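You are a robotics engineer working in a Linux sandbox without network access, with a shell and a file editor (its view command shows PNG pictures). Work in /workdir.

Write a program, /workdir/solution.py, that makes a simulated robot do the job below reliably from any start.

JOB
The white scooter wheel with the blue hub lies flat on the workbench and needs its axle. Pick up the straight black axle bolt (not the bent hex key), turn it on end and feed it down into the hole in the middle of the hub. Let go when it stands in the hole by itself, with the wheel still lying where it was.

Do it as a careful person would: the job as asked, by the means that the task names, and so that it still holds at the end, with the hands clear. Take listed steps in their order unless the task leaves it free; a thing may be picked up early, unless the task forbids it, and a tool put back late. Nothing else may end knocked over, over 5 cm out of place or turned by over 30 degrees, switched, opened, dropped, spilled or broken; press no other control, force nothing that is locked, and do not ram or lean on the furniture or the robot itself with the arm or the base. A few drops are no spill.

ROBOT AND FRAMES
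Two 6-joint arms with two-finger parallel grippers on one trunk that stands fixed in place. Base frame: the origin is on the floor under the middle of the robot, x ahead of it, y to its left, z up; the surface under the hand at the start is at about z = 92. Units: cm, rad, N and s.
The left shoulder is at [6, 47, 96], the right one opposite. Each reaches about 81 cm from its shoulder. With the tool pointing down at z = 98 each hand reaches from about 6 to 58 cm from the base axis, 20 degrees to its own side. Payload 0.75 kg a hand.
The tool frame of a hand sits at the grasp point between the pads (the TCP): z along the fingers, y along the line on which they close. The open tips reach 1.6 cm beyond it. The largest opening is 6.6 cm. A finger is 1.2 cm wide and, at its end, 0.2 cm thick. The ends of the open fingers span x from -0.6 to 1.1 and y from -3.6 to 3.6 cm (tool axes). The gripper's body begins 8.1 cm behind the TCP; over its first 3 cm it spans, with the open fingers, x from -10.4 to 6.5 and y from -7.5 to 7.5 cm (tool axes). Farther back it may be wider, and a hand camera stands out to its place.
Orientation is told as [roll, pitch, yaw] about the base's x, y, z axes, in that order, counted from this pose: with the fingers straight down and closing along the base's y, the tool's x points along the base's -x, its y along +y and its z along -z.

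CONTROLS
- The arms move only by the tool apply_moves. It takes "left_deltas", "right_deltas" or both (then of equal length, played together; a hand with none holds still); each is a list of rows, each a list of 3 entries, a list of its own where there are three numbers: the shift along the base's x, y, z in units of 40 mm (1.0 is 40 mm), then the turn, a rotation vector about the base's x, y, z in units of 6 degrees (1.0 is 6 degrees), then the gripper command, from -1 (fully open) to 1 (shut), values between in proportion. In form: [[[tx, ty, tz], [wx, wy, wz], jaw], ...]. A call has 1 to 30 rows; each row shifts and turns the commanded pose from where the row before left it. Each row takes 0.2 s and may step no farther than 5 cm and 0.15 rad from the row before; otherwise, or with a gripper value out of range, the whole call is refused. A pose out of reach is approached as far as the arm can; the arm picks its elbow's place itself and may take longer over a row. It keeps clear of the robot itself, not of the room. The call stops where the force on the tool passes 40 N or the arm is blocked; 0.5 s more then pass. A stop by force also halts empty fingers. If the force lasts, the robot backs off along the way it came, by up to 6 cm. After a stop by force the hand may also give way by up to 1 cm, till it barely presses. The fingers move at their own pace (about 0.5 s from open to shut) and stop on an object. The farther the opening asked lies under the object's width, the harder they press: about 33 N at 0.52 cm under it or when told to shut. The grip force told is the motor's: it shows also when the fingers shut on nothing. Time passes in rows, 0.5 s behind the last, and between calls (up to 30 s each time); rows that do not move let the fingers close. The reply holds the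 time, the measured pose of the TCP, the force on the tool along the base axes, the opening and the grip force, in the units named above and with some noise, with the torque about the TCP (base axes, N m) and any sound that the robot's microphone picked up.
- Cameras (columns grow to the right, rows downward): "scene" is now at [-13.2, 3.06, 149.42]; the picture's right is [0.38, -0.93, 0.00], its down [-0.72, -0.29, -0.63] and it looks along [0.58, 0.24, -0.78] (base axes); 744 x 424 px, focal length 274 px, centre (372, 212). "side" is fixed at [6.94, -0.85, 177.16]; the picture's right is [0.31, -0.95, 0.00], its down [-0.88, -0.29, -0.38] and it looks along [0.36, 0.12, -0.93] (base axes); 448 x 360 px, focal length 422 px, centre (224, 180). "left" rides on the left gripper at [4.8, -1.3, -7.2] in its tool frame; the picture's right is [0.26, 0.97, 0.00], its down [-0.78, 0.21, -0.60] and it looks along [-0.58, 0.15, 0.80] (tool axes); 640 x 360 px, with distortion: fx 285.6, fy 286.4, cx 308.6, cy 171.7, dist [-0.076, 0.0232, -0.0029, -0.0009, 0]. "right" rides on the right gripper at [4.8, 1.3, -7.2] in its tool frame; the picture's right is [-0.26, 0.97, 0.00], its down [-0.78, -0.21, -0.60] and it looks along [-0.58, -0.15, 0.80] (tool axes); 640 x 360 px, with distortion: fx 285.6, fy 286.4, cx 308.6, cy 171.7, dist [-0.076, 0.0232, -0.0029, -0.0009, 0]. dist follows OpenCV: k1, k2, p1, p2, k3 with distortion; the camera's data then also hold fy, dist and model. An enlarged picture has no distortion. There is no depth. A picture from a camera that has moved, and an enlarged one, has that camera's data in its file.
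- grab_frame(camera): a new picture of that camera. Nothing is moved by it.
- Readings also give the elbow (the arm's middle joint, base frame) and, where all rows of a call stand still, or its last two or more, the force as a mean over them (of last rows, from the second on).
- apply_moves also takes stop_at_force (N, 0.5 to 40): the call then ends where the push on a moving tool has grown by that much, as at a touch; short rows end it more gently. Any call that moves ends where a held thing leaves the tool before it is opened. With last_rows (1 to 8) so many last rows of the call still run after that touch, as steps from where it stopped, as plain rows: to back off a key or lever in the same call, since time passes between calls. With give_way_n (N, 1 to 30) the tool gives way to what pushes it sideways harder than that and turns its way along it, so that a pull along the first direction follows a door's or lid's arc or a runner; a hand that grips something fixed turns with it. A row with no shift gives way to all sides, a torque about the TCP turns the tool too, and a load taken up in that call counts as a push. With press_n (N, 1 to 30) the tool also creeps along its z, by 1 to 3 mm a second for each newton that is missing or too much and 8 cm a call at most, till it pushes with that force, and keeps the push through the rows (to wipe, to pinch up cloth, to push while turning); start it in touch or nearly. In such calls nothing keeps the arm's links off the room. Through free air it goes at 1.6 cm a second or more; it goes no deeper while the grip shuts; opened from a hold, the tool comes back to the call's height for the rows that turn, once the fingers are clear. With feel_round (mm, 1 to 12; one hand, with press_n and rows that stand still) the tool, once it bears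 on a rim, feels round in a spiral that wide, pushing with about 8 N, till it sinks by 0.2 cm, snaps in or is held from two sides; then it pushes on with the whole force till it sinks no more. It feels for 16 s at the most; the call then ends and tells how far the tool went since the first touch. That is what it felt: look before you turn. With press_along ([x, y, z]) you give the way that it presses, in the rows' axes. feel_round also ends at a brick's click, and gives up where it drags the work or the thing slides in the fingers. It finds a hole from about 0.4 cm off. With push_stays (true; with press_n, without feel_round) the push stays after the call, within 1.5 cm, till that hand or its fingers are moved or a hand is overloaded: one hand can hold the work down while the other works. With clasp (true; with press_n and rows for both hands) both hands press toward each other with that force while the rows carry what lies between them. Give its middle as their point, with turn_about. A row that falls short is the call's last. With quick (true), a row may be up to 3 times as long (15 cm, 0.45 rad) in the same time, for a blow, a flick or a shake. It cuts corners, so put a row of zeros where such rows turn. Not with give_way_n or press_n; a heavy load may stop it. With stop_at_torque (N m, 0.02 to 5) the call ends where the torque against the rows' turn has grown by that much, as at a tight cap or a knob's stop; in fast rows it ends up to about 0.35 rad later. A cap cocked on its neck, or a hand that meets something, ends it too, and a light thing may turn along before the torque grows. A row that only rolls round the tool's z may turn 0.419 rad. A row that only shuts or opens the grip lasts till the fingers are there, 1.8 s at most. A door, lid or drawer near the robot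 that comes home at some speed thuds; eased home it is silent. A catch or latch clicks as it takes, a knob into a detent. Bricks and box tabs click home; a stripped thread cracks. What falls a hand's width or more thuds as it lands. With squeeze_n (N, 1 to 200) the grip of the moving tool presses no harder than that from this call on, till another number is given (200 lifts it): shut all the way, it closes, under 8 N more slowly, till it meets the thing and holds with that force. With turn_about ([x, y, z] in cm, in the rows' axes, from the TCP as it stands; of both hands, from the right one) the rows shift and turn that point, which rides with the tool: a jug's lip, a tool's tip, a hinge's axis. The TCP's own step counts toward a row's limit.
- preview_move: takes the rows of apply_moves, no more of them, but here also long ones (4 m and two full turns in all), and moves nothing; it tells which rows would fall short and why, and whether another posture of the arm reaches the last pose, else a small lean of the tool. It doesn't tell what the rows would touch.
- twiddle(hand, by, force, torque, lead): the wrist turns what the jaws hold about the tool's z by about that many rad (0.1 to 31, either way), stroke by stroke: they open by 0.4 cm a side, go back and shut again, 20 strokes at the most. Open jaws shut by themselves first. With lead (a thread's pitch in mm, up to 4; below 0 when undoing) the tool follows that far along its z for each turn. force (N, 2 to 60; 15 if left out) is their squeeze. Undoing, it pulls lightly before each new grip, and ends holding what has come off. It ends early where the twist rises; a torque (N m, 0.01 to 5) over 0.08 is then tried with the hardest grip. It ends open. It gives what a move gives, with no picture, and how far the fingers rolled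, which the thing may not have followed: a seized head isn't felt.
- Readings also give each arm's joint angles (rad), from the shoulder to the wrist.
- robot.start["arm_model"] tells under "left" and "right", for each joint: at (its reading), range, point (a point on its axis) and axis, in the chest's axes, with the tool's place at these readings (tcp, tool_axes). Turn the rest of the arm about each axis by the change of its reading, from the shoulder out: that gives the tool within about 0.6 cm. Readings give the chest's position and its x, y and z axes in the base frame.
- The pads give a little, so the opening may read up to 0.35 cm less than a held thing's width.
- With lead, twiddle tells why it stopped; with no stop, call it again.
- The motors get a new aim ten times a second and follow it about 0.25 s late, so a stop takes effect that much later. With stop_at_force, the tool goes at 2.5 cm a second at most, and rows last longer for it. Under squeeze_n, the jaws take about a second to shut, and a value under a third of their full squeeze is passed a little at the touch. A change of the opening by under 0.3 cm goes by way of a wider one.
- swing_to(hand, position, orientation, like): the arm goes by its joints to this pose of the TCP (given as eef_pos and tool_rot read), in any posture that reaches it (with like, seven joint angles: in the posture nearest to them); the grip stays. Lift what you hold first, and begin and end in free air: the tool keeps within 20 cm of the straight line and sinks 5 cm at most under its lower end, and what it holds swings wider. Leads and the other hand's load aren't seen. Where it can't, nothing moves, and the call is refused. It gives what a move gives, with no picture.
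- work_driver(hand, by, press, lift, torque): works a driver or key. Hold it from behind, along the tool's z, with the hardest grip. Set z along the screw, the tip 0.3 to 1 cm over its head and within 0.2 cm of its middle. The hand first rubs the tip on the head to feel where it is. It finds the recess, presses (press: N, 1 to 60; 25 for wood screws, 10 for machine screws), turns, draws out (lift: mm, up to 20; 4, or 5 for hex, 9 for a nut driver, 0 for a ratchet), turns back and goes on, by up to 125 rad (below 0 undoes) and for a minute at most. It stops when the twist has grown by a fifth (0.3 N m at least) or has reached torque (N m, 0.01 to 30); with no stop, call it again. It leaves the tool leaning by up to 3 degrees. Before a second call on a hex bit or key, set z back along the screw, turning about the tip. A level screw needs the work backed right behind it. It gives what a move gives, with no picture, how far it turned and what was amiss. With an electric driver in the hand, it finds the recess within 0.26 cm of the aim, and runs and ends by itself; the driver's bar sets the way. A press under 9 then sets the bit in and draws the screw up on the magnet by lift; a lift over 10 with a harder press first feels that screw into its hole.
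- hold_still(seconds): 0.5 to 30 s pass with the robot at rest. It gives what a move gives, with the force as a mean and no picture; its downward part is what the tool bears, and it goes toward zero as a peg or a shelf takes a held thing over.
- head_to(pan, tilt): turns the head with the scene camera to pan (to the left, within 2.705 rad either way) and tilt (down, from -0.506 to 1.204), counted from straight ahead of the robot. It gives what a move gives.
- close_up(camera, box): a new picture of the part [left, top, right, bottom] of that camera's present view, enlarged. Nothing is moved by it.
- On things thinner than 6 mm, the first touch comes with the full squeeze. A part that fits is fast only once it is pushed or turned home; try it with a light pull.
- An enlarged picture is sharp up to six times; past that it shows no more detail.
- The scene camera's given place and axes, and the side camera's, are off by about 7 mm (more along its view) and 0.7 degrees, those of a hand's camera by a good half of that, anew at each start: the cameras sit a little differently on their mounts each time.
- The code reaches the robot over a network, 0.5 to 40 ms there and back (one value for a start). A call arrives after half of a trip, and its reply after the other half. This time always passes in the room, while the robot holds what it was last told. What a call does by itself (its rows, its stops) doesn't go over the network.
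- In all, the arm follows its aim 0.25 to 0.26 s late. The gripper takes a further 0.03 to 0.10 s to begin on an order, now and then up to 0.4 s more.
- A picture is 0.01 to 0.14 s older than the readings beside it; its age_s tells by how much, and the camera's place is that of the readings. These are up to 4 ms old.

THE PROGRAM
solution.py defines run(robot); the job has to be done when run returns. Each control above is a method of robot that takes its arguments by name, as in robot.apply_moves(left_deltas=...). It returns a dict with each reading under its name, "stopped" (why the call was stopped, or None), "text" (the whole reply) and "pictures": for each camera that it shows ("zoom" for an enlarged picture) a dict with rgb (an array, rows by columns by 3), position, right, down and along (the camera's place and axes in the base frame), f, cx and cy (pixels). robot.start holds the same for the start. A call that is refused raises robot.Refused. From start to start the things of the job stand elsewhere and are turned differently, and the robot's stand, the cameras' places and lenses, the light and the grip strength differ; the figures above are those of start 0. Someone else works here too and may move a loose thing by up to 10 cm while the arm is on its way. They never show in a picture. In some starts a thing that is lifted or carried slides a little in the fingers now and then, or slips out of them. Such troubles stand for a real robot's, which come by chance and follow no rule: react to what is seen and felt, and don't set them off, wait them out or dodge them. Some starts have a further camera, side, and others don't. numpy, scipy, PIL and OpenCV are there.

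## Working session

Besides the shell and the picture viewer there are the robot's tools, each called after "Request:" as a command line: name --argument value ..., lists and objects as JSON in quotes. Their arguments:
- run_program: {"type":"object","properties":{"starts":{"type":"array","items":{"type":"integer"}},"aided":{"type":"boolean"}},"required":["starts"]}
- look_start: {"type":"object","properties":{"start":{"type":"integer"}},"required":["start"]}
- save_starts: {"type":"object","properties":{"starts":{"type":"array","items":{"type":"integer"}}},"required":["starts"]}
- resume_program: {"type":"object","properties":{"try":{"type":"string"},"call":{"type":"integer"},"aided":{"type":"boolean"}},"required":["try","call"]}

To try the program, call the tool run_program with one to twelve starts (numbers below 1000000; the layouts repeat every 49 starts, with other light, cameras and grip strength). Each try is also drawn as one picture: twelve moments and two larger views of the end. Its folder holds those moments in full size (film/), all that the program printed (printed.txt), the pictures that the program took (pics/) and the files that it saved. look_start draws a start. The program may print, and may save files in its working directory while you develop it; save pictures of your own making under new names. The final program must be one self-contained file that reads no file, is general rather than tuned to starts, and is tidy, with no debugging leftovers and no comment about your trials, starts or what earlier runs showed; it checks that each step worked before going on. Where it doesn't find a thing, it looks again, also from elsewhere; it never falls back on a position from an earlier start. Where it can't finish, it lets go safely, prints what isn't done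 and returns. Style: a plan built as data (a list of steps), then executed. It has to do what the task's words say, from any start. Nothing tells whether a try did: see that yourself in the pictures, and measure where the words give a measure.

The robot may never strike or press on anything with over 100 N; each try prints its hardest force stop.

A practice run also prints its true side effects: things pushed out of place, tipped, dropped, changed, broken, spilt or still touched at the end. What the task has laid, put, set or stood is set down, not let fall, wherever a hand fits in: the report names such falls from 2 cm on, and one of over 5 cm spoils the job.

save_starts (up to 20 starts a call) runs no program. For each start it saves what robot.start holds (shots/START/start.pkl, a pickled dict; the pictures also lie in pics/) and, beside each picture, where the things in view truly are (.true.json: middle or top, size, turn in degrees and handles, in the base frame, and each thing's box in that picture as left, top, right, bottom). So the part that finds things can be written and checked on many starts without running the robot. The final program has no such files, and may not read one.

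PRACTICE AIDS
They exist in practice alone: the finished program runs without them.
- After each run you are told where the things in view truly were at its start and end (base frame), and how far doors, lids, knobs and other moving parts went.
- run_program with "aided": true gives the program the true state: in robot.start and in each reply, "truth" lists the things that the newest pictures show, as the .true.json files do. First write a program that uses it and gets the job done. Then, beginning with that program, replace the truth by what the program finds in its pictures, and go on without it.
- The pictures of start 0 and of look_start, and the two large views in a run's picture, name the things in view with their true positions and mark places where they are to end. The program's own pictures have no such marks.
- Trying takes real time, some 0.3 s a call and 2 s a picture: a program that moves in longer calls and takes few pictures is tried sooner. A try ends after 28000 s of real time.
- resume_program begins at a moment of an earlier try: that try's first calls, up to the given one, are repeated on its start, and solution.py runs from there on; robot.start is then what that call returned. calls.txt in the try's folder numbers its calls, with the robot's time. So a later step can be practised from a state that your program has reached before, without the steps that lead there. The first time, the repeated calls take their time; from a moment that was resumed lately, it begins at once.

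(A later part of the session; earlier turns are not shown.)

```bash
cd /workdir; ls -R runs/003_start0; cat runs/003_start0/calls.txt; cut -c1-600 runs/003_start0/printed.txt | tail -40; python3 -c "
from PIL import Image; import glob
fs=sorted(glob.glob('runs/003_start0/pics/*.png')); print([(f,Image.open(f).size) for f in fs])"
```

```text
runs/003_start0:
calls.txt
film
film.png
pics
printed.txt
solution.py

runs/003_start0/film:
00_0s.png
01_0s.png
02_0s.png
03_0s.png
04_0s.png
05_0s.png
06_2s.png
07_2s.png
08_2s.png
09_2s.png
10_2s.png
11_2s.png

runs/003_start0/pics:
000_left.json
000_left.png
000_right.json
000_right.png
000_scene.json
000_scene.png
000_side.json
000_side.png
001_zoom.json
001_zoom.png
002_zoom.json
002_zoom.png
003_zoom.json
003_zoom.png
004_zoom.json
004_zoom.png
006_left.json
006_left.png
007_zoom.json
007_zoom.png
1 0.1 s close_up
2 0.1 s close_up
3 0.2 s close_up
4 0.2 s close_up
5 2.1 s apply_moves
6 2.1 s grab_frame
7 2.1 s close_up
8 2.2 s preview_move
[{'name': 'black axle bolt', 'centre': [34.3, 3.4, 92.6], 'size': [6.8, 1.1, 1.3], 'yaw': -160.0, 'tilt': 1, 'foot_top_z': [91.9, 93.3]}, {'name': 'white scooter wheel', 'centre': [50.0, 7.0, 93.2], 'size': [11.0, 11.0, 2.4], 'yaw': -90.0, 'tilt': 0, 'foot_top_z': [92.0, 94.4]}, {'name': 'red wheel bearing', 'centre': [56.5, 30.3, 92.3], 'size': [2.2, 2.2, 0.7], 'yaw': -90.0, 'tilt': 0, 'foot_top_z': [92.0, 92.7]}, {'name': '5 mm hex key', 'centre': [57.0, -3.0, 92.2], 'size': [8.5, 3.3, 0.5], 'yaw': -80.0, 'tilt': 0, 'foot_top_z': [92.0, 92.5]}, {'name': 'red wheel bearing', 'centre': [56.5, 
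{'position': array([-13.2 ,   3.06, 149.42]), 'right': array([ 0.378 , -0.9258,  0.    ]), 'down': array([-0.7214, -0.2945, -0.6268]), 'along': array([ 0.5803,  0.2369, -0.7792]), 'f': 2326.7, 'cx': -204.6, 'cy': 542.7, 'age_s': 0.046, 'rgb': (424, 744, 3)} None
8.48 times; it has an f, cx and cy of its own
{'position': array([-13.2 ,   3.06, 149.42]), 'right': array([ 0.378 , -0.9258,  0.    ]), 'down': array([-0.7214, -0.2945, -0.6268]), 'along': array([ 0.5803,  0.2369, -0.7792]), 'f': 2326.7, 'cx': -196.2, 'cy': 178.1, 'age_s': 0.029, 'rgb': (424, 744, 3)} None
8.48 times; it has an f, cx and cy of its own
{'position': array([  6.94,  -0.85, 177.16]), 'right': array([ 0.3097, -0.9508,  0.    ]), 'down': array([-0.8809, -0.2869, -0.3763]), 'along': array([ 0.3578,  0.1165, -0.9265]), 'f': 3038.1, 'cx': 36.8, 'cy': 460.8, 'age_s': 0.028, 'rgb': (360, 448, 3)} None
7.20 times; it has an f, cx and cy of its own
{'position': array([  6.94,  -0.85, 177.16]), 'right': array([ 0.3097, -0.9508,  0.    ]), 'down': array([-0.8809, -0.2869, -0.3763]), 'along': array([ 0.3578,  0.1165, -0.9265]), 'f': 3038.1, 'cx': 72.8, 'cy': -36.0, 'age_s': 0.034, 'rgb': (360, 448, 3)} None
7.20 times; it has an f, cx and cy of its own
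clock: 2.1
left_eef_pos: [41.39, 10.21, 108.29]
left_tool_rot: [0.007, 0.007, -0.002]
left_contact_force: [-7.3, 6.7, -3.1]
left_moment: [-0.33, -0.22, -0.01]
left_gripper_width: 6.61
left_finger_force: 0.2
left_joint angles: [0.805, 0.787, 0.0, 0.25, 0.0, 2.115, 0.803]
left_elbow: [23.36, 28.85, 112.77]
left hand out of reach, approached as far as the arm can: row 6 (row 6: the arm is stretched; short by 0.7 cm and 0.0 rad)
right_eef_pos: [27.83, -19.99, 112.82]
right_tool_rot: [-0.017, 0.017, 0.0]
right_contact_force: [8.6, 13.6, 9.0]
right_moment: [-0.35, 0.22, -0.04]
right_gripper_width: 6.61
right_finger_force: 0.0
right_joint angles: [0.89, 0.0, 0.0, 1.342, 0.003, 1.824, 0.89]
right_elbow: [9.88, -42.4, 125.93]
left joints allow a turn about the tool's z of: [3.84, -2.269]
right joints allow a turn about the tool's z of: [2.094, -3.84]
chest position: [0.01, -0.01, 95.99]
chest axes: [[1.0, 0.0, 0.0], [0.0, 1.0, 0.0], [0.0, 0.0, 1.0]]
head pan, tilt: [0.387, 0.894]
dict_keys(['stopped', 'text', 'clock', 'left_eef_pos', 'left_tool_rot', 'left_contact_force', 'left_moment', 'left_gripper_width', 'left_finger_force', 'left_joint angles', 'left_elbow', 'left hand out of reach, approached as far as the arm can', 'right_eef_pos', 'right_tool_rot', 'right_contact_force', 'right_moment', 'right_gripper_width', 'right_finger_force', 'right_joint angles', 'right_elbow', "left joints allow a turn about the tool's z of", "right joints allow a turn about the tool's z of", 'chest position', 'chest axes', 'head pan, tilt', 'truth', 'pictures']) dict_keys([])
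taken
{'position': array([ 36.55,   8.93, 115.53]), 'right': array([-0.2549,  0.9669,  0.0079]), 'down': array([0.779 , 0.2006, 0.594 ]), 'along': array([ 0.5729,  0.1576, -0.8044]), 'f': 1010.4, 'cx': 544.9, 'cy': 306.7, 'age_s': 0.046, 'rgb': (358, 640, 3)}
{'stopped': None, 'text': 'every row is in reach', 'every row is in reach': '', 'truth': [{'name': 'black axle bolt', 'centre': [34.3, 3.4, 92.6], 'size': [6.8, 1.1, 1.3], 'yaw': -160.0, 'tilt': 1, 'foot_top_z': [91.9, 93.3]}, {'name': 'white scooter wheel', 'centre': [50.0, 7.0, 93.2], 'size': [11.0, 11.0, 2.4], 'yaw': -90.0, 'tilt': 0, 'foot_top_z': [92.0, 94.4]}, {'name': '5 mm hex key', 'centre': [57.0, -3.0, 92.2], 'size': [8.5, 3.3, 0.5], 'yaw': -80.0, 'tilt': 0, 'foot_top_z': [92.0, 92.5]}, {'name': 'rubber tape roller', 'centre': [76.7, 9.7, 93.5], 'size': [5.3, 20.4, 2.8], 'yaw': -90.
[('runs/003_start0/pics/000_left.png', (640, 360)), ('runs/003_start0/pics/000_right.png', (640, 360)), ('runs/003_start0/pics/000_scene.png', (744, 424)), ('runs/003_start0/pics/000_side.png', (448, 360)), ('runs/003_start0/pics/001_zoom.png', (744, 424)), ('runs/003_start0/pics/002_zoom.png', (744, 424)), ('runs/003_start0/pics/003_zoom.png', (448, 360)), ('runs/003_start0/pics/004_zoom.png', (448, 360)), ('runs/003_start0/pics/006_left.png', (640, 360)), ('runs/003_start0/pics/007_zoom.png', (640, 358))]
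```

```bash
cd /workdir; cat > mont.py <<'E'
import sys, numpy as np
from PIL import Image, ImageDraw
def mont(fs,out,cols=2,scale=1.0):
    ims=[Image.open(f).convert('RGB') if isinstance(f,str) else Image.fromarray(f) for f in fs]
    w=max(i.size[0] for i in ims);h=max(i.size[1] for i in ims)
    rows=(len(ims)+cols-1)//cols
    M=Image.new('RGB',(w*cols,h*rows))
    for k,i in enumerate(ims):
        M.paste(i,((k%cols)*w,(k//cols)*h))
        if isinstance(fs[k],str): ImageDraw.Draw(M).text(((k%cols)*w+3,(k//cols)*h+3),fs[k].replace('runs/','').replace('pics/',''),fill=(255,255,0))
    if scale!=1: M=M.resize((int(M.size[0]*scale),int(M.size[1]*scale)),Image.LANCZOS)
    M.save(out)
if __name__=='__main__':
    mont(sys.argv[4:],sys.argv[1],int(sys.argv[2]),float(sys.argv[3]))
E
python3 mont.py pics/m.png 2 1 runs/003_start0/pics/00[1-7]*.png
```

```text
(no output)
```

View /workdir/pics/m.png

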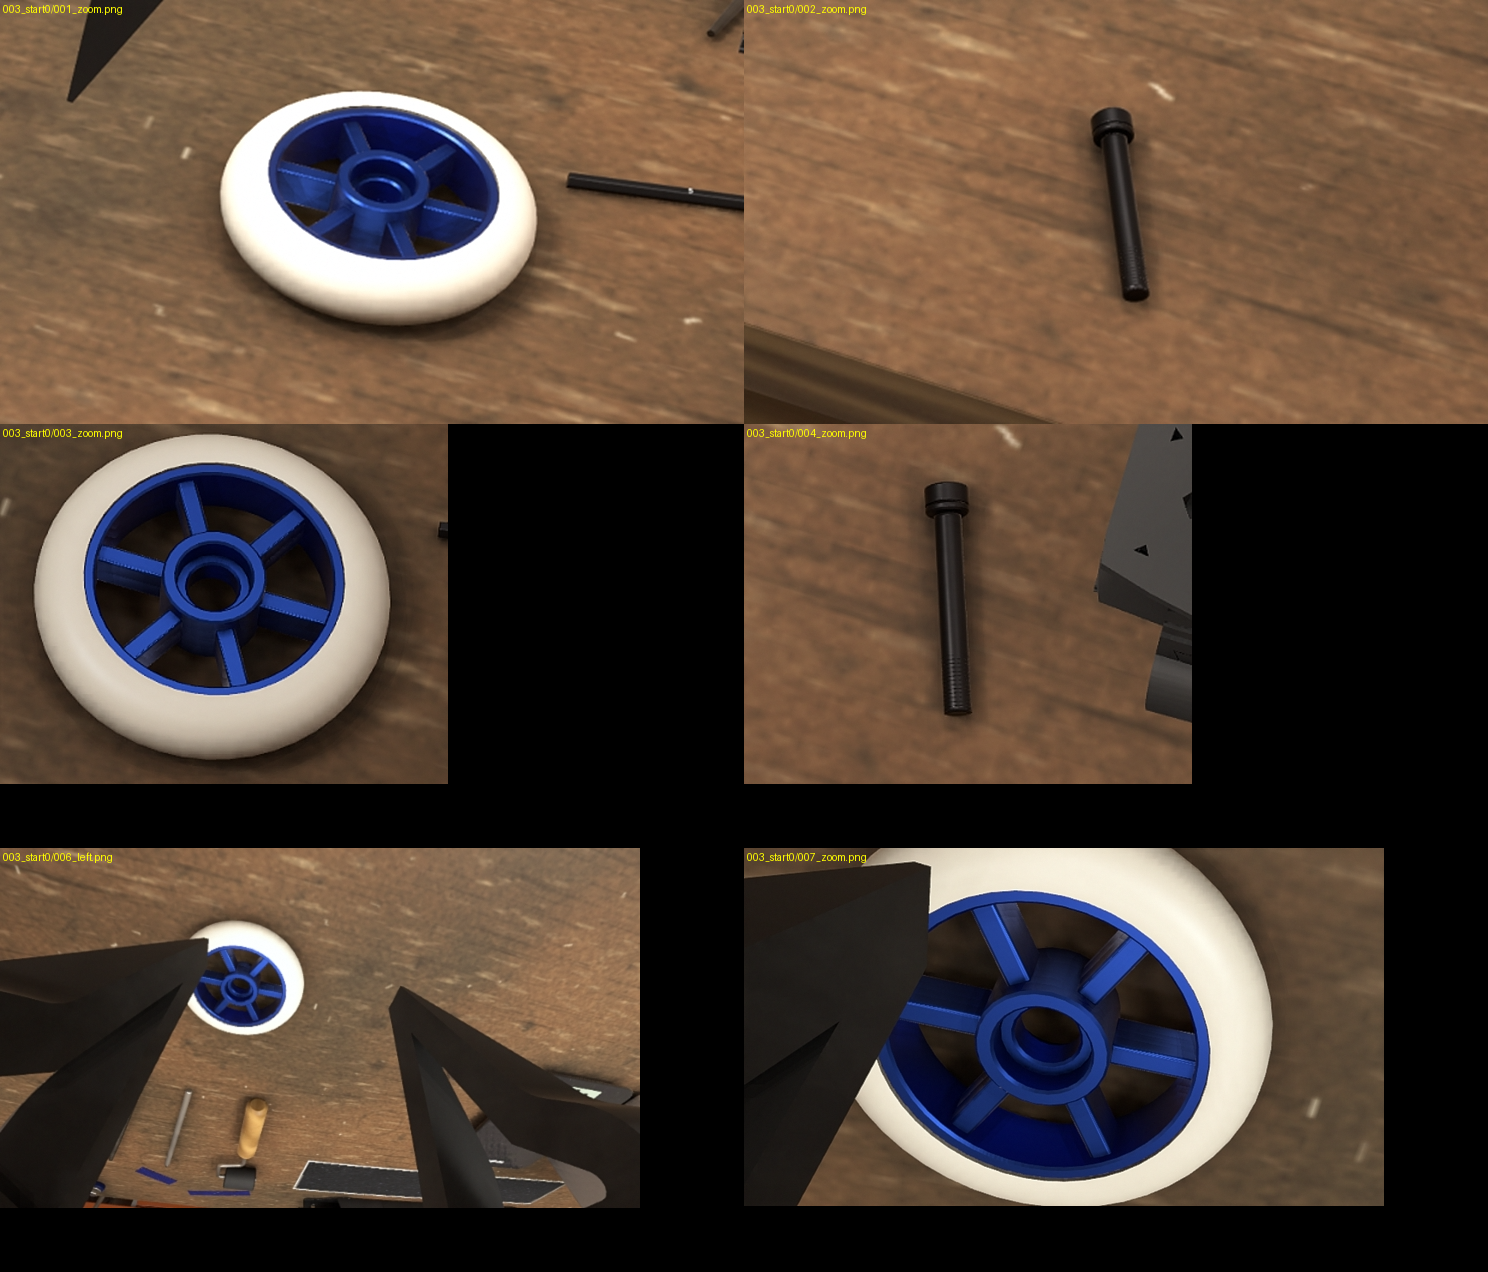

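```bash
cd /workdir; mkdir -p dev; cat > dev/kin.py <<'E'
import numpy as np
from scipy.spatial.transform import Rotation as Rot
DOWN=np.diag([-1.,1,-1])
def Rz(a): c,s=np.cos(a),np.sin(a); return np.array([[c,-s,0],[s,c,0],[0,0,1.]])
def Ry(a): c,s=np.cos(a),np.sin(a); return np.array([[c,0,s],[0,1.,0],[-s,0,c]])
SG={'left':-1,'right':1}
SH={'left':np.array([6,47,96.]),'right':np.array([6,-47,96.])}
L1,L2,L3,OFF=30.594,30.,20.,0.1974
def fk(h,q):
    s=SG[h]; a=Rz(s*q[0])
    E=SH[h]+a@Ry(q[1]+OFF)@[0,0,L1]; F=a@Ry(q[1]+q[3]); W=E+F@[0,0,L2]
    R=F@Rz(s*q[4])@Ry(q[5])@Rz(s*q[6])
    return W+L3*R[:,2],R
def ik(h,p,R):
    s=SG[h]; w=p-L3*R[:,2]-SH[h]; D=np.linalg.norm(w)
    if D>L1+L2: return None
    az=np.arctan2(w[1],w[0]); pol=np.arccos(w[2]/D)
    a1=np.arccos((L1*L1+D*D-L2*L2)/(2*L1*D)); a2=np.arccos((L2*L2+D*D-L1*L1)/(2*L2*D))
    q2=pol-a1-OFF; q4=pol+a2-q2
    M=(Rz(az)@Ry(q2+q4)).T@R
    return np.array([s*az,q2,0,q4,s*np.arctan2(M[1,2],M[0,2]),np.arccos(np.clip(M[2,2],-1,1)),s*np.arctan2(M[2,1],-M[2,0])])
def toolR(az,pitch):
    "fingers point to azimuth az, pitch below level"
    return Rz(az)@Ry(np.pi/2+pitch)
def read_pose(r,h):
    return np.array(r[h+'_eef_pos']), Rot.from_euler('xyz',r[h+'_tool_rot']).as_matrix()@DOWN
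E
cat > dev/exp1.py <<'E'
class Arm:
    def __init__(s,robot,h):
        s.robot=robot; s.h=h; s.p,s.R=read_pose(robot.start,h); s.jaw=-1; s.r=robot.start
    def rows(s,p,R,step=3.,rs=0.1):
        dp=p-s.p; dr=Rot.from_matrix(R@s.R.T).as_rotvec()
        n=int(max(1,np.ceil(np.linalg.norm(dp)/step),np.ceil(np.linalg.norm(dr)/rs)))
        return [[(dp/n/4).tolist(),(np.degrees(dr)/n/6).tolist(),s.jaw]]*n
    def go(s,p,R=None,step=3.,rs=0.1,extra=0,**kw):
        p=np.array(p,float); R=s.R if R is None else R
        rows=s.rows(p,R,step,rs)+[[[0,0,0],[0,0,0],s.jaw]]*extra
        for i in range(0,len(rows),30):
            r=s.robot.apply_moves(**{s.h+'_deltas':rows[i:i+30]},**kw)
        s.p,s.R=p,R; s.r=r; s.rep(); return r
    def rep(s,r=None):
        r=r or s.r
        p,R=read_pose(r,s.h)
        ex=[l for l in r['text'].split('\n') if not l.startswith(('left_','right_','chest','head','clock','left joints','right joints'))]
        print(s.h,'t',r['clock'],'cmd',s.p.round(2),'err',(p-s.p).round(2),np.degrees(Rot.from_matrix(R@s.R.T).as_rotvec()).round(1),'F',r[s.h+'_contact_force'],'w',r[s.h+'_gripper_width'],r[s.h+'_finger_force'],'q',r[s.h+'_joint angles'],r['stopped'],ex)
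def proj(p,X):
    d=np.array(X)-p['position']; z=d@p['along']
    return p['cx']+p['f']*(d@p['right'])/z, p['cy']+p['f']*(d@p['down'])/z
def zoom(robot,cam,p,X,half):
    u,v=proj(p,X); H,W=p['rgb'].shape[:2]; k=p['f']*half/np.linalg.norm(np.array(X)-p['position'])
    return robot.close_up(camera=cam,box=[int(max(0,u-k*W/H)),int(max(0,v-k)),int(min(W,u+k*W/H)),int(min(H,v+k))])
def truth(r,n):
    return [t for t in r['truth'] if t['name']==n][0]
E
cat > dev/run1.py <<'E'
def run(robot):
    L=Arm(robot,'left'); Rr=Arm(robot,'right')
    b=truth(robot.start,'black axle bolt'); w=truth(robot.start,'white scooter wheel')
    Rr.go([28,-35,113]); L.go([28,35,113])
    for i in range(3): L.go(L.p)
    for i in range(5): L.go(L.p+[0.1,0,0])
    for i in range(5): L.go(L.p+[0,0,-0.1])
    for i in range(5): L.go(L.p+[0,0,0.1])
    r=robot.head_to(pan=0.0,tilt=0.75); print(r['text'], r['pictures'].keys())
    p=robot.grab_frame(camera='scene')['pictures']['scene']; print({k:v for k,v in p.items() if k!='rgb'})
    W=np.array(w['centre'])
    R=toolR(np.radians(-80),np.radians(30))
    print(ik('left',W+[0,0,12],R))
    L.go([40,20,108],toolR(np.radians(-80),np.radians(60)))
    L.go(W+[0,0,12],R)
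    zoom(robot,'scene',p,W+[0,10,12],18)
    robot.grab_frame(camera='left')
    for d in ([.3,0,0],[-.3,0,0],[0,.3,0],[0,-.3,0],[0,0,.3],[0,0,-.3]):
        for i in range(3): L.go(L.p+d)
    L.go(L.p,extra=8)
    L.jaw=0.76; L.go(L.p,extra=4)
    robot.grab_frame(camera='left')
    zoom(robot,'scene',p,W+[0,3,12],7)
    zoom(robot,'side',robot.start['pictures']['side'],W+[0,8,12],14)
    Rr.go([38,-18,106],toolR(np.radians(60),np.radians(60)))
    robot.grab_frame(camera='right')
E
cat dev/kin.py dev/exp1.py dev/run1.py > solution.py
python3 - <<'E'
import sys,pickle; sys.path.insert(0,'/workdir/dev')
from kin import *
for s in range(30):
    d=pickle.load(open(f'/workdir/shots/{s}/start.pkl','rb'))
    c=d['pictures']['scene']; l=d['pictures']['left']
    if s<3:
      for h in SG:
        p,R=fk(h,d[h+'_joint angles']); p2,R2=read_pose(d,h); print((p-p2).round(2),np.abs(R-R2).max().round(4),(ik(h,p2,R2)-d[h+'_joint angles']).round(3))
    if s<14: print(s,c['position'],c['f'],c['rgb'].shape,l['f'],l['cx'],l['cy'],l['dist'],d['pictures']['side']['position'])
E
```

```text
[ 0.04 -0.05 -0.  ] 0.0017 [-0.    -0.001  0.     0.001  0.     0.002  0.001]
[ 0.03  0.04 -0.02] 0.0019 [ 0.001 -0.001  0.     0.001 -0.001  0.002  0.   ]
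0 [-13.2    3.06 149.42] 274.4 (424, 744, 3) 285.6 308.6 171.7 [-0.076   0.0232 -0.0029 -0.0009  0.    ] [  6.94  -0.85 177.16]
[ 0.02  0.01 -0.  ] 0.0017 [ 0.001 -0.001  0.     0.001 -0.001 -0.002  0.002]
[-0.   -0.05 -0.02] 0.0006 [ 0.002  0.     0.    -0.001 -0.     0.     0.001]
1 [-13.39   5.55 151.24] 271.3 (424, 744, 3) 285.6 308.6 171.7 [-0.076   0.0232 -0.0029 -0.0009  0.    ] [ 61.96 -16.94 186.88]
[ 0.03 -0.02 -0.01] 0.0014 [ 0.    -0.001  0.     0.002 -0.    -0.     0.002]
[ 0.02  0.04 -0.05] 0.0003 [-0.    -0.001  0.     0.    -0.     0.001 -0.   ]
2 [-12.72  -1.42 149.43] 346.7 (424, 744, 3) 285.6 308.6 171.7 [-0.076   0.0232 -0.0029 -0.0009  0.    ] [ 47.34 -15.9  177.97]
3 [-11.26  -1.26 152.06] 323.4 (424, 744, 3) 285.6 308.6 171.7 [-0.076   0.0232 -0.0029 -0.0009  0.    ] [ 62.56   8.01 177.83]
4 [-12.79   1.42 149.34] 335.5 (424, 744, 3) 285.6 308.6 171.7 [-0.076   0.0232 -0.0029 -0.0009  0.    ] [ 60.96 -25.96 195.84]
5 [-11.1    1.1  152.46] 284.0 (424, 744, 3) 285.6 308.6 171.7 [-0.076   0.0232 -0.0029 -0.0009  0.    ] [ 28.92   1.76 178.55]
6 [-13.47  -2.29 148.78] 290.2 (424, 744, 3) 285.6 308.6 171.7 [-0.076   0.0232 -0.0029 -0.0009  0.    ] [ 17.23   9.57 194.38]
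7 [-11.72  -0.41 150.84] 350.3 (424, 744, 3) 285.6 308.6 171.7 [-0.076   0.0232 -0.0029 -0.0009  0.    ] [ 56.67   6.71 179.22]
8 [-13.86   3.45 148.87] 319.8 (424, 744, 3) 285.6 308.6 171.7 [-0.076   0.0232 -0.0029 -0.0009  0.    ] [ -1.61   1.09 212.68]
9 [-13.34  -2.39 148.96] 263.0 (424, 744, 3) 285.6 308.6 171.7 [-0.076   0.0232 -0.0029 -0.0009  0.    ] [ 33.88 -17.62 198.5 ]
10 [-12.     0.64 150.36] 312.7 (424, 744, 3) 285.6 308.6 171.7 [-0.076   0.0232 -0.0029 -0.0009  0.    ] [ 28.21   2.26 176.25]
11 [-11.88  -1.5  150.75] 348.6 (424, 744, 3) 285.6 308.6 171.7 [-0.076   0.0232 -0.0029 -0.0009  0.    ] [ 79.75  16.56 224.88]
12 [-12.36  -2.59 150.38] 264.1 (424, 744, 3) 285.6 308.6 171.7 [-0.076   0.0232 -0.0029 -0.0009  0.    ] [ 43.03  -6.71 181.76]
13 [-12.35  -0.49 149.79] 306.9 (424, 744, 3) 285.6 308.6 171.7 [-0.076   0.0232 -0.0029 -0.0009  0.    ] [ 35.79  -3.1  179.4 ]
```

Request:
run_program --starts '[0]' --aided true

```text
start 0: the program ran to its end; ended at 46 s after 51 calls; force stops 0; side effects: none; picture: runs/004_start0/film.png
truly, at the start (base frame, cm): black axle bolt middle [34.3, 3.4, 92.6], turned -160.0 degrees; white scooter wheel middle [50.0, 7.0, 93.2], turned -90.0 degrees; red wheel bearing middle [56.5, 30.3, 92.3], turned -90.0 degrees; 5 mm hex key middle [57.0, -3.0, 92.2], turned -80.0 degrees; red wheel bearing middle [56.5, 33.9, 92.3], turned -90.0 degrees; red wheel bearing middle [56.5, 37.5, 92.3], turned -90.0 degrees; sanding block middle [60.0, -18.0, 93.5], turned -5.0 degrees; sponge middle [56.0, -32.0, 93.6]; parts scale tare button middle [55.4, 45.5, 93.9], slid to -0.0 (shut 0.0, open 0.2)
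truly, at the end (base frame, cm): black axle bolt middle [34.3, 3.4, 92.6], turned -160.0 degrees; white scooter wheel middle [50.0, 7.0, 93.2], turned -90.0 degrees; 5 mm hex key middle [57.0, -3.0, 92.2], turned -80.0 degrees; rubber tape roller middle [76.7, 9.7, 93.5], turned -90.0 degrees; sanding block middle [60.0, -18.0, 93.5], turned -5.0 degrees; sponge middle [56.0, -32.0, 93.6]; red wheel bearing middle [56.5, 30.3, 92.3], turned -90.0 degrees; red wheel bearing middle [56.5, 33.9, 92.3], turned -90.0 degrees; smooth steel rod middle [78.0, 0.5, 92.4], turned -10.0 degrees; red wheel bearing middle [56.5, 37.5, 92.3], turned -90.0 degrees; round steel file middle [77.0, -6.5, 92.4], turned -18.0 degrees; roller drum middle [86.5, 11.0, 93.8], turned to -0.2 degrees (shut 0.0, open 360.0); parts scale tare button middle [55.4, 45.5, 93.9], slid to -0.0 (shut 0.0, open 0.2)
truly, parts that move: parts scale tare button slides from 0 (shut) to 2 (open) mm: -0 at the start, -0 to -0 on the way, -0 at the end; heat gun switch slides from 0 (shut) to 14 (open) mm: -0 at the start, -0 to -0 on the way, -0 at the end; roller drum turns from 0 (shut) to 360 (open) degrees: -0.2 at the start, -0.2 to -0.2 on the way, -0.2 at the end
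ft t 30.0 cmd [ 50.    7.3 105.2] err [ 0.19 -0.11 -1.58] [ 0.6  2.2 -0.6] F [18.3, -10.1, 0.5] w 6.61 0.0 q [0.501, 0.449, 0.0, 1.344, 1.056, 0.911, -1.388] None []
left t 30.8 cmd [ 50.    7.6 105.2] err [ 0.35 -0.08 -1.76] [ 0.6  2.2 -0.7] F [18.7, -11.0, 0.5] w 6.61 0.1 q [0.492, 0.447, 0.0, 1.351, 1.061, 0.913, -1.396] None []
left t 31.6 cmd [ 50.    7.9 105.2] err [ 0.35 -0.15 -1.87] [ 0.5  2.3 -0.6] F [19.0, -11.5, -0.7] w 6.61 0.0 q [0.489, 0.445, 0.0, 1.358, 1.063, 0.916, -1.403] None []
left t 32.4 cmd [ 50.    7.6 105.2] err [ 0.28  0.18 -1.87] [ 0.5  2.3 -0.7] F [8.4, -3.2, -2.9] w 6.61 0.1 q [0.489, 0.443, 0.0, 1.361, 1.065, 0.916, -1.405] None []
left t 33.1 cmd [ 50.    7.3 105.2] err [ 0.08  0.26 -1.85] [ 0.5  2.4 -0.9] F [2.9, 0.9, -4.2] w 6.61 0.1 q [0.494, 0.443, 0.0, 1.36, 1.065, 0.916, -1.401] None []
left t 33.9 cmd [ 50.    7.  105.2] err [-0.03  0.24 -1.64] [ 0.5  2.4 -0.9] F [-7.9, 5.9, -5.1] w 6.61 0.1 q [0.499, 0.443, 0.0, 1.354, 1.063, 0.913, -1.396] None []
left t 34.6 cmd [ 50.    7.  105.5] err [-0.02  0.16 -1.76] [ 0.5  2.4 -0.7] F [-7.0, 5.7, -7.3] w 6.61 0.1 q [0.501, 0.443, 0.0, 1.349, 1.056, 0.913, -1.384] None []
left t 35.4 cmd [ 50.    7.  105.8] err [ 0.06  0.17 -1.99] [ 0.6  2.5 -0.6] F [-5.6, 3.1, -8.2] w 6.61 0.0 q [0.503, 0.443, 0.0, 1.346, 1.051, 0.913, -1.374] None []
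left t 36.1 cmd [ 50.    7.  106.1] err [ 0.06  0.15 -2.01] [ 0.6  2.5 -0.7] F [-6.6, 3.6, -8.4] w 6.61 0.0 q [0.503, 0.442, 0.0, 1.335, 1.044, 0.918, -1.365] None []
left t 36.9 cmd [ 50.    7.  105.8] err [ 0.06  0.15 -1.67] [ 0.6  2.4 -0.7] F [0.9, -1.2, -3.5] w 6.61 0.0 q [0.503, 0.442, 0.0, 1.335, 1.044, 0.918, -1.367] None []
left t 37.6 cmd [ 50.    7.  105.5] err [ 0.07  0.12 -1.29] [ 0.5  2.1 -0.9] F [9.4, -4.6, 0.5] w 6.61 0.1 q [0.503, 0.442, 0.0, 1.335, 1.047, 0.918, -1.374] None []
left t 38.4 cmd [ 50.    7.  105.2] err [ 0.07  0.09 -1.04] [ 0.3  1.8 -1. ] F [14.7, -8.4, 3.6] w 6.61 0.0 q [0.503, 0.442, 0.0, 1.339, 1.056, 0.915, -1.388] None []
left t 40.7 cmd [ 50.    7.  105.2] err [ 0.06  0.12 -1.07] [ 0.2  1.8 -0.9] F [12.4, -6.5, 2.6] w 6.61 0.1 q [0.503, 0.442, 0.0, 1.342, 1.056, 0.915, -1.388] None []
left t 42.7 cmd [ 50.    7.  105.2] err [ 0.08  0.14 -1.08] [ 0.4  1.8 -0.9] F [0.8, -1.2, -3.0] w 0.72 0.1 q [0.501, 0.442, 0.0, 1.342, 1.054, 0.913, -1.386] None []
right t 45.8 cmd [ 38. -18. 106.] err [-0.4  -0.45  0.29] [0.4 1.4 0.4] F [-9.5, -7.1, -4.3] w 6.61 0.2 q [0.63, -0.075, 0.0, 1.737, 0.264, 1.028, -0.504] None []
```

```bash
cd /workdir; grep -E "^(left|right) t|position'" runs/004_start0/printed.txt | sed 's/ q \[.*//' | head -42;  python3 mont.py pics/m.png 2 1 $(ls runs/004_start0/pics/*.png | grep -v /000)
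```

```text
right t 2.4 cmd [ 28. -35. 113.] err [0.4  0.23 0.46] [ 0.7  0.4 -0. ] F [9.1, 6.6, 5.5] w 6.61 0.1
left t 4.4 cmd [ 28.  35. 113.] err [ 0.19 -0.32  0.17] [-0.2 -0.1  0. ] F [10.6, -6.5, 7.7] w 6.61 0.1
left t 5.1 cmd [ 28.  35. 113.] err [ 0.19 -0.24  0.14] [-0.2  0.   0.1] F [10.1, -6.6, 7.5] w 6.61 0.0
left t 5.9 cmd [ 28.  35. 113.] err [ 0.18 -0.23  0.13] [-0.2  0.   0.1] F [9.5, -6.7, 7.2] w 6.61 0.0
left t 6.6 cmd [ 28.  35. 113.] err [ 0.16 -0.22  0.12] [-0.2  0.   0.1] F [8.6, -6.8, 6.7] w 6.61 0.0
left t 7.4 cmd [ 28.1  35.  113. ] err [ 0.11 -0.09  0.09] [-0.2  0.1  0. ] F [8.5, -6.0, 6.7] w 6.61 0.0
left t 8.1 cmd [ 28.2  35.  113. ] err [-0.   -0.08  0.09] [-0.2  0.1  0.1] F [5.8, -3.7, 1.5] w 6.61 0.0
left t 8.8 cmd [ 28.3  35.  113. ] err [-0.08 -0.01  0.09] [-0.2  0.1  0.1] F [0.6, -1.8, -3.5] w 6.61 0.0
left t 9.6 cmd [ 28.4  35.  113. ] err [-0.17  0.01  0.1 ] [-0.2  0.1  0.1] F [-2.8, -0.3, -6.5] w 6.61 0.1
left t 10.4 cmd [ 28.5  35.  113. ] err [-0.21  0.07  0.13] [-0.2  0.   0.1] F [-4.9, 0.5, -8.5] w 6.61 0.0
left t 11.1 cmd [ 28.5  35.  112.9] err [-0.19  0.09  0.25] [-0.2  0.   0.1] F [-4.4, 0.5, -5.9] w 6.61 0.1
left t 11.8 cmd [ 28.5  35.  112.8] err [-0.17  0.11  0.36] [-0.2  0.   0.1] F [0.1, -0.9, 2.5] w 6.61 0.0
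left t 12.6 cmd [ 28.5  35.  112.7] err [-0.09  0.07  0.44] [-0.4 -0.2  0.1] F [4.9, -2.2, 8.6] w 6.61 0.1
left t 13.3 cmd [ 28.5  35.  112.6] err [-0.08  0.08  0.53] [-0.4 -0.2  0.1] F [4.9, -3.7, 8.3] w 6.61 0.0
left t 14.1 cmd [ 28.5  35.  112.5] err [-0.09  0.11  0.51] [-0.4 -0.2  0.1] F [5.1, -4.1, 9.4] w 6.61 0.1
left t 14.8 cmd [ 28.5  35.  112.6] err [-0.1   0.11  0.39] [-0.4 -0.2  0.1] F [4.6, -3.2, 9.5] w 6.61 0.1
left t 15.6 cmd [ 28.5  35.  112.7] err [-0.1   0.11  0.28] [-0.4 -0.2  0.1] F [0.4, 1.1, -0.7] w 6.61 0.0
left t 16.3 cmd [ 28.5  35.  112.8] err [-0.1   0.11  0.19] [-0.4 -0.2  0.1] F [-4.6, 3.1, -8.6] w 6.61 0.2
left t 17.1 cmd [ 28.5  35.  112.9] err [-0.1   0.11  0.1 ] [-0.4 -0.2  0.1] F [-4.7, 2.4, -6.8] w 6.61 0.0
left t 17.8 cmd [ 28.5  35.  113. ] err [-0.13  0.14  0.05] [-0.3  0.   0.1] F [-7.2, 3.3, -11.2] w 6.61 0.1
{'position': array([-1.1810e+01, -1.0000e-02,  1.5063e+02]), 'right': array([-7.e-04, -1.e+00,  0.e+00]), 'down': array([-6.820e-01,  5.000e-04, -7.313e-01]), 'along': array([ 7.313e-01, -5.000e-04, -6.820e-01]), 'f': 274.4, 'cx': 372.0, 'cy': 212.0, 'age_s': 0.047}
left t 22.7 cmd [ 40.  20. 108.] err [-0.48  0.4   0.1 ] [ 0.2  1.6 -0.3] F [-13.5, 6.8, -6.6] w 6.61 0.0
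left t 24.5 cmd [ 50.    7.  105.2] err [-0.21  0.43 -0.44] [ 0.4  1.5 -0.6] F [-16.4, 9.9, -2.4] w 6.61 0.1
left t 25.3 cmd [ 50.3   7.  105.2] err [-0.19  0.16 -0.31] [-0.   1.2 -0.6] F [-17.2, 8.9, -3.9] w 6.61 0.0
left t 26.1 cmd [ 50.6   7.  105.2] err [-0.2   0.08 -0.38] [-0.1  1.1 -0.7] F [-19.3, 9.4, -5.0] w 6.61 0.0
left t 26.8 cmd [ 50.9   7.  105.2] err [-0.15  0.12 -0.26] [-0.2  1.1 -0.5] F [-20.6, 10.2, -5.2] w 6.61 0.2
left t 27.6 cmd [ 50.6   7.  105.2] err [ 0.16  0.11 -0.26] [-0.2  1.1 -0.5] F [5.5, -2.5, 3.2] w 6.61 0.0
left t 28.3 cmd [ 50.3   7.  105.2] err [ 0.25  0.17 -0.71] [ 0.2  1.6 -0.5] F [13.6, -5.5, 5.5] w 6.61 0.0
left t 29.1 cmd [ 50.    7.  105.2] err [ 0.34  0.08 -1.21] [ 0.4  2.  -0.6] F [16.0, -7.3, 4.6] w 6.61 0.1
left t 30.0 cmd [ 50.    7.3 105.2] err [ 0.19 -0.11 -1.58] [ 0.6  2.2 -0.6] F [18.3, -10.1, 0.5] w 6.61 0.0
left t 30.8 cmd [ 50.    7.6 105.2] err [ 0.35 -0.08 -1.76] [ 0.6  2.2 -0.7] F [18.7, -11.0, 0.5] w 6.61 0.1
left t 31.6 cmd [ 50.    7.9 105.2] err [ 0.35 -0.15 -1.87] [ 0.5  2.3 -0.6] F [19.0, -11.5, -0.7] w 6.61 0.0
left t 32.4 cmd [ 50.    7.6 105.2] err [ 0.28  0.18 -1.87] [ 0.5  2.3 -0.7] F [8.4, -3.2, -2.9] w 6.61 0.1
left t 33.1 cmd [ 50.    7.3 105.2] err [ 0.08  0.26 -1.85] [ 0.5  2.4 -0.9] F [2.9, 0.9, -4.2] w 6.61 0.1
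left t 33.9 cmd [ 50.    7.  105.2] err [-0.03  0.24 -1.64] [ 0.5  2.4 -0.9] F [-7.9, 5.9, -5.1] w 6.61 0.1
left t 34.6 cmd [ 50.    7.  105.5] err [-0.02  0.16 -1.76] [ 0.5  2.4 -0.7] F [-7.0, 5.7, -7.3] w 6.61 0.1
left t 35.4 cmd [ 50.    7.  105.8] err [ 0.06  0.17 -1.99] [ 0.6  2.5 -0.6] F [-5.6, 3.1, -8.2] w 6.61 0.0
left t 36.1 cmd [ 50.    7.  106.1] err [ 0.06  0.15 -2.01] [ 0.6  2.5 -0.7] F [-6.6, 3.6, -8.4] w 6.61 0.0
left t 36.9 cmd [ 50.    7.  105.8] err [ 0.06  0.15 -1.67] [ 0.6  2.4 -0.7] F [0.9, -1.2, -3.5] w 6.61 0.0
left t 37.6 cmd [ 50.    7.  105.5] err [ 0.07  0.12 -1.29] [ 0.5  2.1 -0.9] F [9.4, -4.6, 0.5] w 6.61 0.1
left t 38.4 cmd [ 50.    7.  105.2] err [ 0.07  0.09 -1.04] [ 0.3  1.8 -1. ] F [14.7, -8.4, 3.6] w 6.61 0.0
left t 40.7 cmd [ 50.    7.  105.2] err [ 0.06  0.12 -1.07] [ 0.2  1.8 -0.9] F [12.4, -6.5, 2.6] w 6.61 0.1
```

View /workdir/pics/m.png

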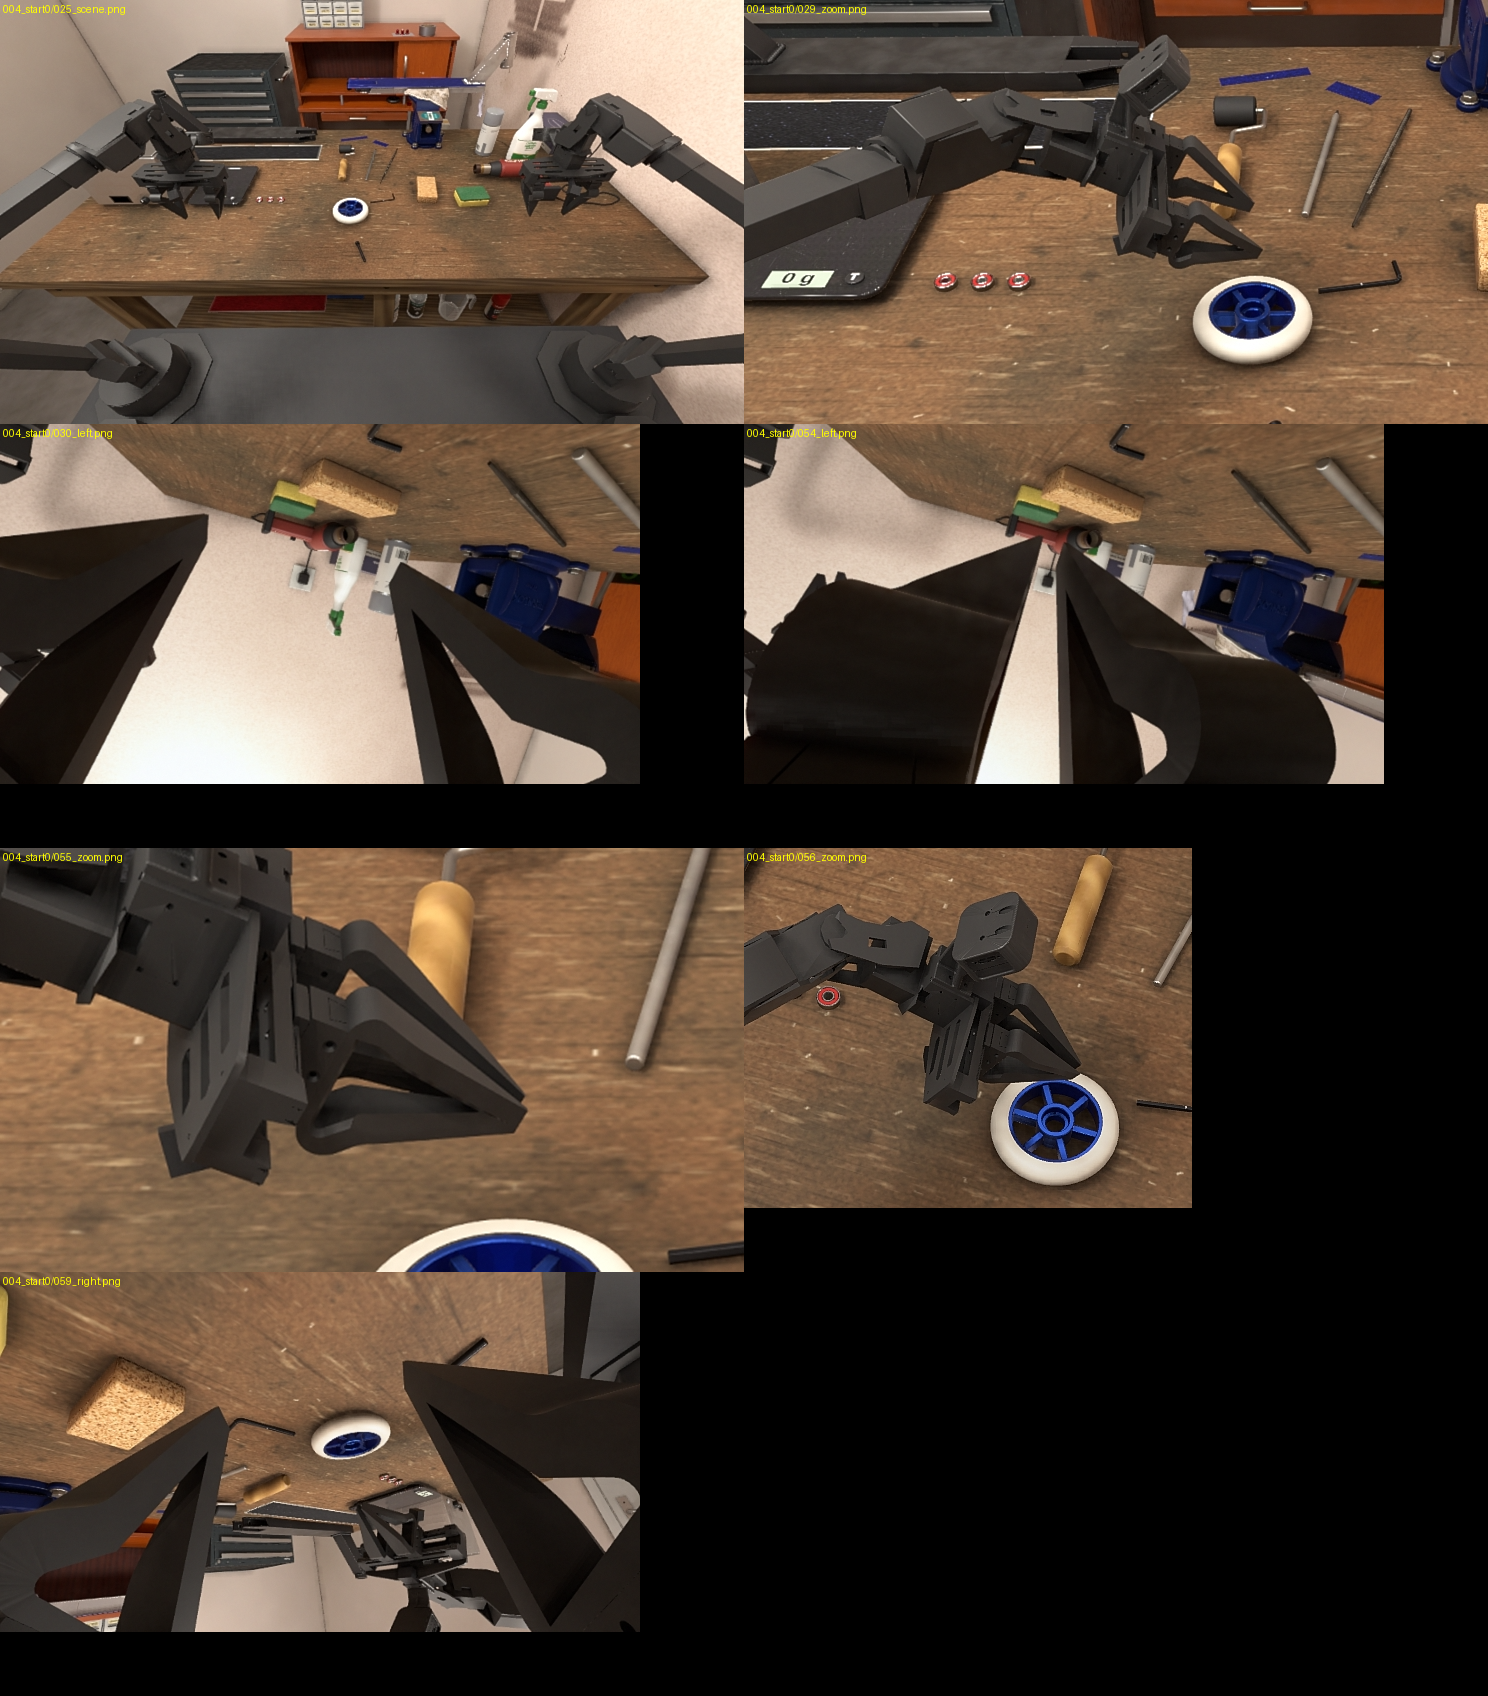

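```bash
cd /workdir; python3 - <<'E'
import sys,re; sys.path.insert(0,'/workdir/dev')
from kin import *
np.set_printoptions(suppress=True,linewidth=200)
k=0
for l in open('runs/004_start0/printed.txt'):
    if l.startswith('left t '):
        cmd=np.array([float(x) for x in re.search(r'cmd \[(.*?)\]',l).group(1).split()])
        q=np.array(eval(re.search(r' q (\[.*?\])',l).group(1)))
        R=toolR(np.radians(-80),np.radians(30)) if cmd[0]>45 else Rot.from_euler('xyz',[0.01,0.009,-0.002]).as_matrix()@DOWN
        if cmd[0]==40: continue
        qc=ik('left',cmd,R)
        print(cmd,(np.delete(q,2)*1000).round().astype(int),(np.delete(qc-q,2)*1000).round().astype(int),re.search(r'F (\[.*?\])',l).group(1))
E
```

```text
[ 28.  35. 113.] [ 508 -316 1660    0 1808  504] [ -5 -10  13  -5  -1  -4] [10.6, -6.5, 7.7]
[ 28.  35. 113.] [ 504 -318 1662    0 1808  503] [-1 -8 11 -5 -1 -3] [10.1, -6.6, 7.5]
[ 28.  35. 113.] [ 504 -318 1662    0 1808  503] [-1 -8 11 -5 -1 -3] [9.5, -6.7, 7.2]
[ 28.  35. 113.] [ 504 -318 1662    0 1808  503] [-1 -8 11 -5 -1 -3] [8.6, -6.8, 6.7]
[ 28.1  35.  113. ] [ 499 -318 1663    0 1810  497] [ 2 -6  8 -5 -3  1] [8.5, -6.0, 6.7]
[ 28.2  35.  113. ] [ 499 -318 1663    0 1810  497] [ 0 -3  6 -5 -3 -1] [5.8, -3.7, 1.5]
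[ 28.3  35.  113. ] [ 496 -318 1663    0 1810  494] [ 1  0  3 -5 -4  0] [0.6, -1.8, -3.5]
[ 28.4  35.  113. ] [ 496 -318 1663    0 1810  494] [-1  3  1 -5 -4 -2] [-2.8, -0.3, -6.5]
[ 28.5  35.  113. ] [ 492 -318 1662    0 1810  490] [ 2  6 -1 -5 -5  0] [-4.9, 0.5, -8.5]
[ 28.5  35.  112.9] [ 490 -318 1662    0 1810  489] [ 4  5  3 -5 -8  1] [-4.4, 0.5, -5.9]
[ 28.5  35.  112.8] [ 490 -318 1662    0 1810  489] [  4   4   7  -5 -11   1] [0.1, -0.9, 2.5]
[ 28.5  35.  112.7] [ 490 -318 1662    0 1805  489] [  4   3  11  -5 -10   1] [4.9, -2.2, 8.6]
[ 28.5  35.  112.6] [ 489 -318 1662    0 1805  489] [  5   3  15  -5 -13   1] [4.9, -3.7, 8.3]
[ 28.5  35.  112.5] [ 489 -318 1667    0 1801  487] [  5   2  14  -5 -12   4] [5.1, -4.1, 9.4]
[ 28.5  35.  112.6] [ 489 -318 1667    0 1801  487] [ 5  3 10 -5 -9  3] [4.6, -3.2, 9.5]
[ 28.5  35.  112.7] [ 489 -318 1667    0 1801  487] [ 5  3  6 -5 -6  3] [0.4, 1.1, -0.7]
[ 28.5  35.  112.8] [ 489 -318 1667    0 1801  487] [ 5  4  2 -5 -2  3] [-4.6, 3.1, -8.6]
[ 28.5  35.  112.9] [ 489 -318 1667    0 1801  487] [ 5  5 -2 -5  1  3] [-4.7, 2.4, -6.8]
[ 28.5  35.  113. ] [ 489 -318 1665    0 1805  487] [ 5  6 -4 -5  0  3] [-7.2, 3.3, -11.2]
[ 50.    7.  105.2] [  501   419  1354  1047   913 -1379] [  9  -5   0   5 -30  -8] [-16.4, 9.9, -2.4]
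[ 50.3   7.  105.2] [  503   429  1337  1051   909 -1379] [  4  -6   2  -3 -21  -4] [-17.2, 8.9, -3.9]
[ 50.6   7.  105.2] [  501   440  1325  1052   911 -1379] [  3  -8  -1  -7 -17   0] [-19.3, 9.4, -5.0]
[ 50.9   7.  105.2] [  497   449  1307  1049   918 -1374] [  4  -7   2  -7 -19   0] [-20.6, 10.2, -5.2]
[ 50.6   7.  105.2] [  496   449  1307  1049   918 -1374] [  8 -17  17  -4 -24  -5] [5.5, -2.5, 3.2]
[ 50.3   7.  105.2] [  497   449  1318  1049   918 -1374] [ 10 -26  21  -1 -30  -9] [13.6, -5.5, 5.5]
[ 50.    7.  105.2] [  501   449  1333  1052   911 -1379] [  9 -35  21   0 -28  -8] [16.0, -7.3, 4.6]
[ 50.    7.3 105.2] [  501   449  1344  1056   911 -1388] [  4 -40  18  -1 -25  -6] [18.3, -10.1, 0.5]
[ 50.    7.6 105.2] [  492   447  1351  1061   913 -1396] [  7 -43  19  -3 -23  -5] [18.7, -11.0, 0.5]
[ 50.    7.9 105.2] [  489   445  1358  1063   916 -1403] [  4 -46  20  -2 -23  -5] [19.0, -11.5, -0.7]
[ 50.    7.6 105.2] [  489   443  1361  1065   916 -1405] [ 10 -39   9  -7 -26   4] [8.4, -3.2, -2.9]
[ 50.    7.3 105.2] [  494   443  1360  1065   916 -1401] [ 11 -34   2 -10 -30   7] [2.9, 0.9, -4.2]
[ 50.    7.  105.2] [  499   443  1354  1063   913 -1396] [ 11 -29   0 -11 -30   9] [-7.9, 5.9, -5.1]
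[ 50.    7.  105.5] [  501   443  1349  1056   913 -1384] [  9 -31  -2 -11 -26   7] [-7.0, 5.7, -7.3]
[ 50.    7.  105.8] [  503   443  1346  1051   913 -1374] [  7 -33  -6 -12 -21   7] [-5.6, 3.1, -8.2]
[ 50.    7.  106.1] [  503   442  1335  1044   918 -1365] [  7 -34  -3 -11 -21   8] [-6.6, 3.6, -8.4]
[ 50.    7.  105.8] [  503   442  1335  1044   918 -1367] [  7 -32   5  -5 -26   0] [0.9, -1.2, -3.5]
[ 50.    7.  105.5] [  503   442  1335  1047   918 -1374] [  7 -30  12  -2 -31  -3] [9.4, -4.6, 0.5]
[ 50.    7.  105.2] [  503   442  1339  1056   915 -1388] [  7 -28  15  -4 -32   1] [14.7, -8.4, 3.6]
[ 50.    7.  105.2] [  503   442  1342  1056   915 -1388] [  7 -28  12  -4 -32   1] [12.4, -6.5, 2.6]
[ 50.    7.  105.2] [  501   442  1342  1054   913 -1386] [  9 -28  12  -2 -30  -1] [0.8, -1.2, -3.0]
```

```bash
cd /workdir; cat > dev/run2.py <<'E'
import json
def run(robot):
    A={h:Arm(robot,h) for h in SG}
    for a in A.values(): a.rep=lambda r=None:None
    A['right'].go([28,-35,115]); A['left'].go([28,35,115])
    log=[]
    for h,poses in (('left',[([36,22,106],-40,90),([42,5,106],-50,90),([44,-2,106],-50,60),([50,20,106],-70,30),([55,2,106],-80,30)]),('right',[([40,-20,106],40,90),([46,-4,106],50,60),([50,-3,106],80,30)])):
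        a=A[h]
        for P,az,pt in poses:
            R=toolR(np.radians(az),np.radians(pt)); q0=ik(h,np.array(P,float),R)
            a.go(P,R)
            for k in list(range(0,5))+list(range(3,-5,-1))+list(range(-3,3)):
                q=q0+k*np.array([.008,.012,0,-.012,.008,.008,.008])
                r=a.go(*fk(h,q))
                log.append([h,P,q.tolist(),r[h+'_joint angles'],r[h+'_eef_pos'],r[h+'_tool_rot'],r[h+'_contact_force']])
        a.go([28,-35*SG[h],115],DOWN)
    json.dump(log,open('log.json','w'))
E
cat dev/kin.py dev/exp1.py dev/run2.py > solution.py
```

```text
(no output)
```

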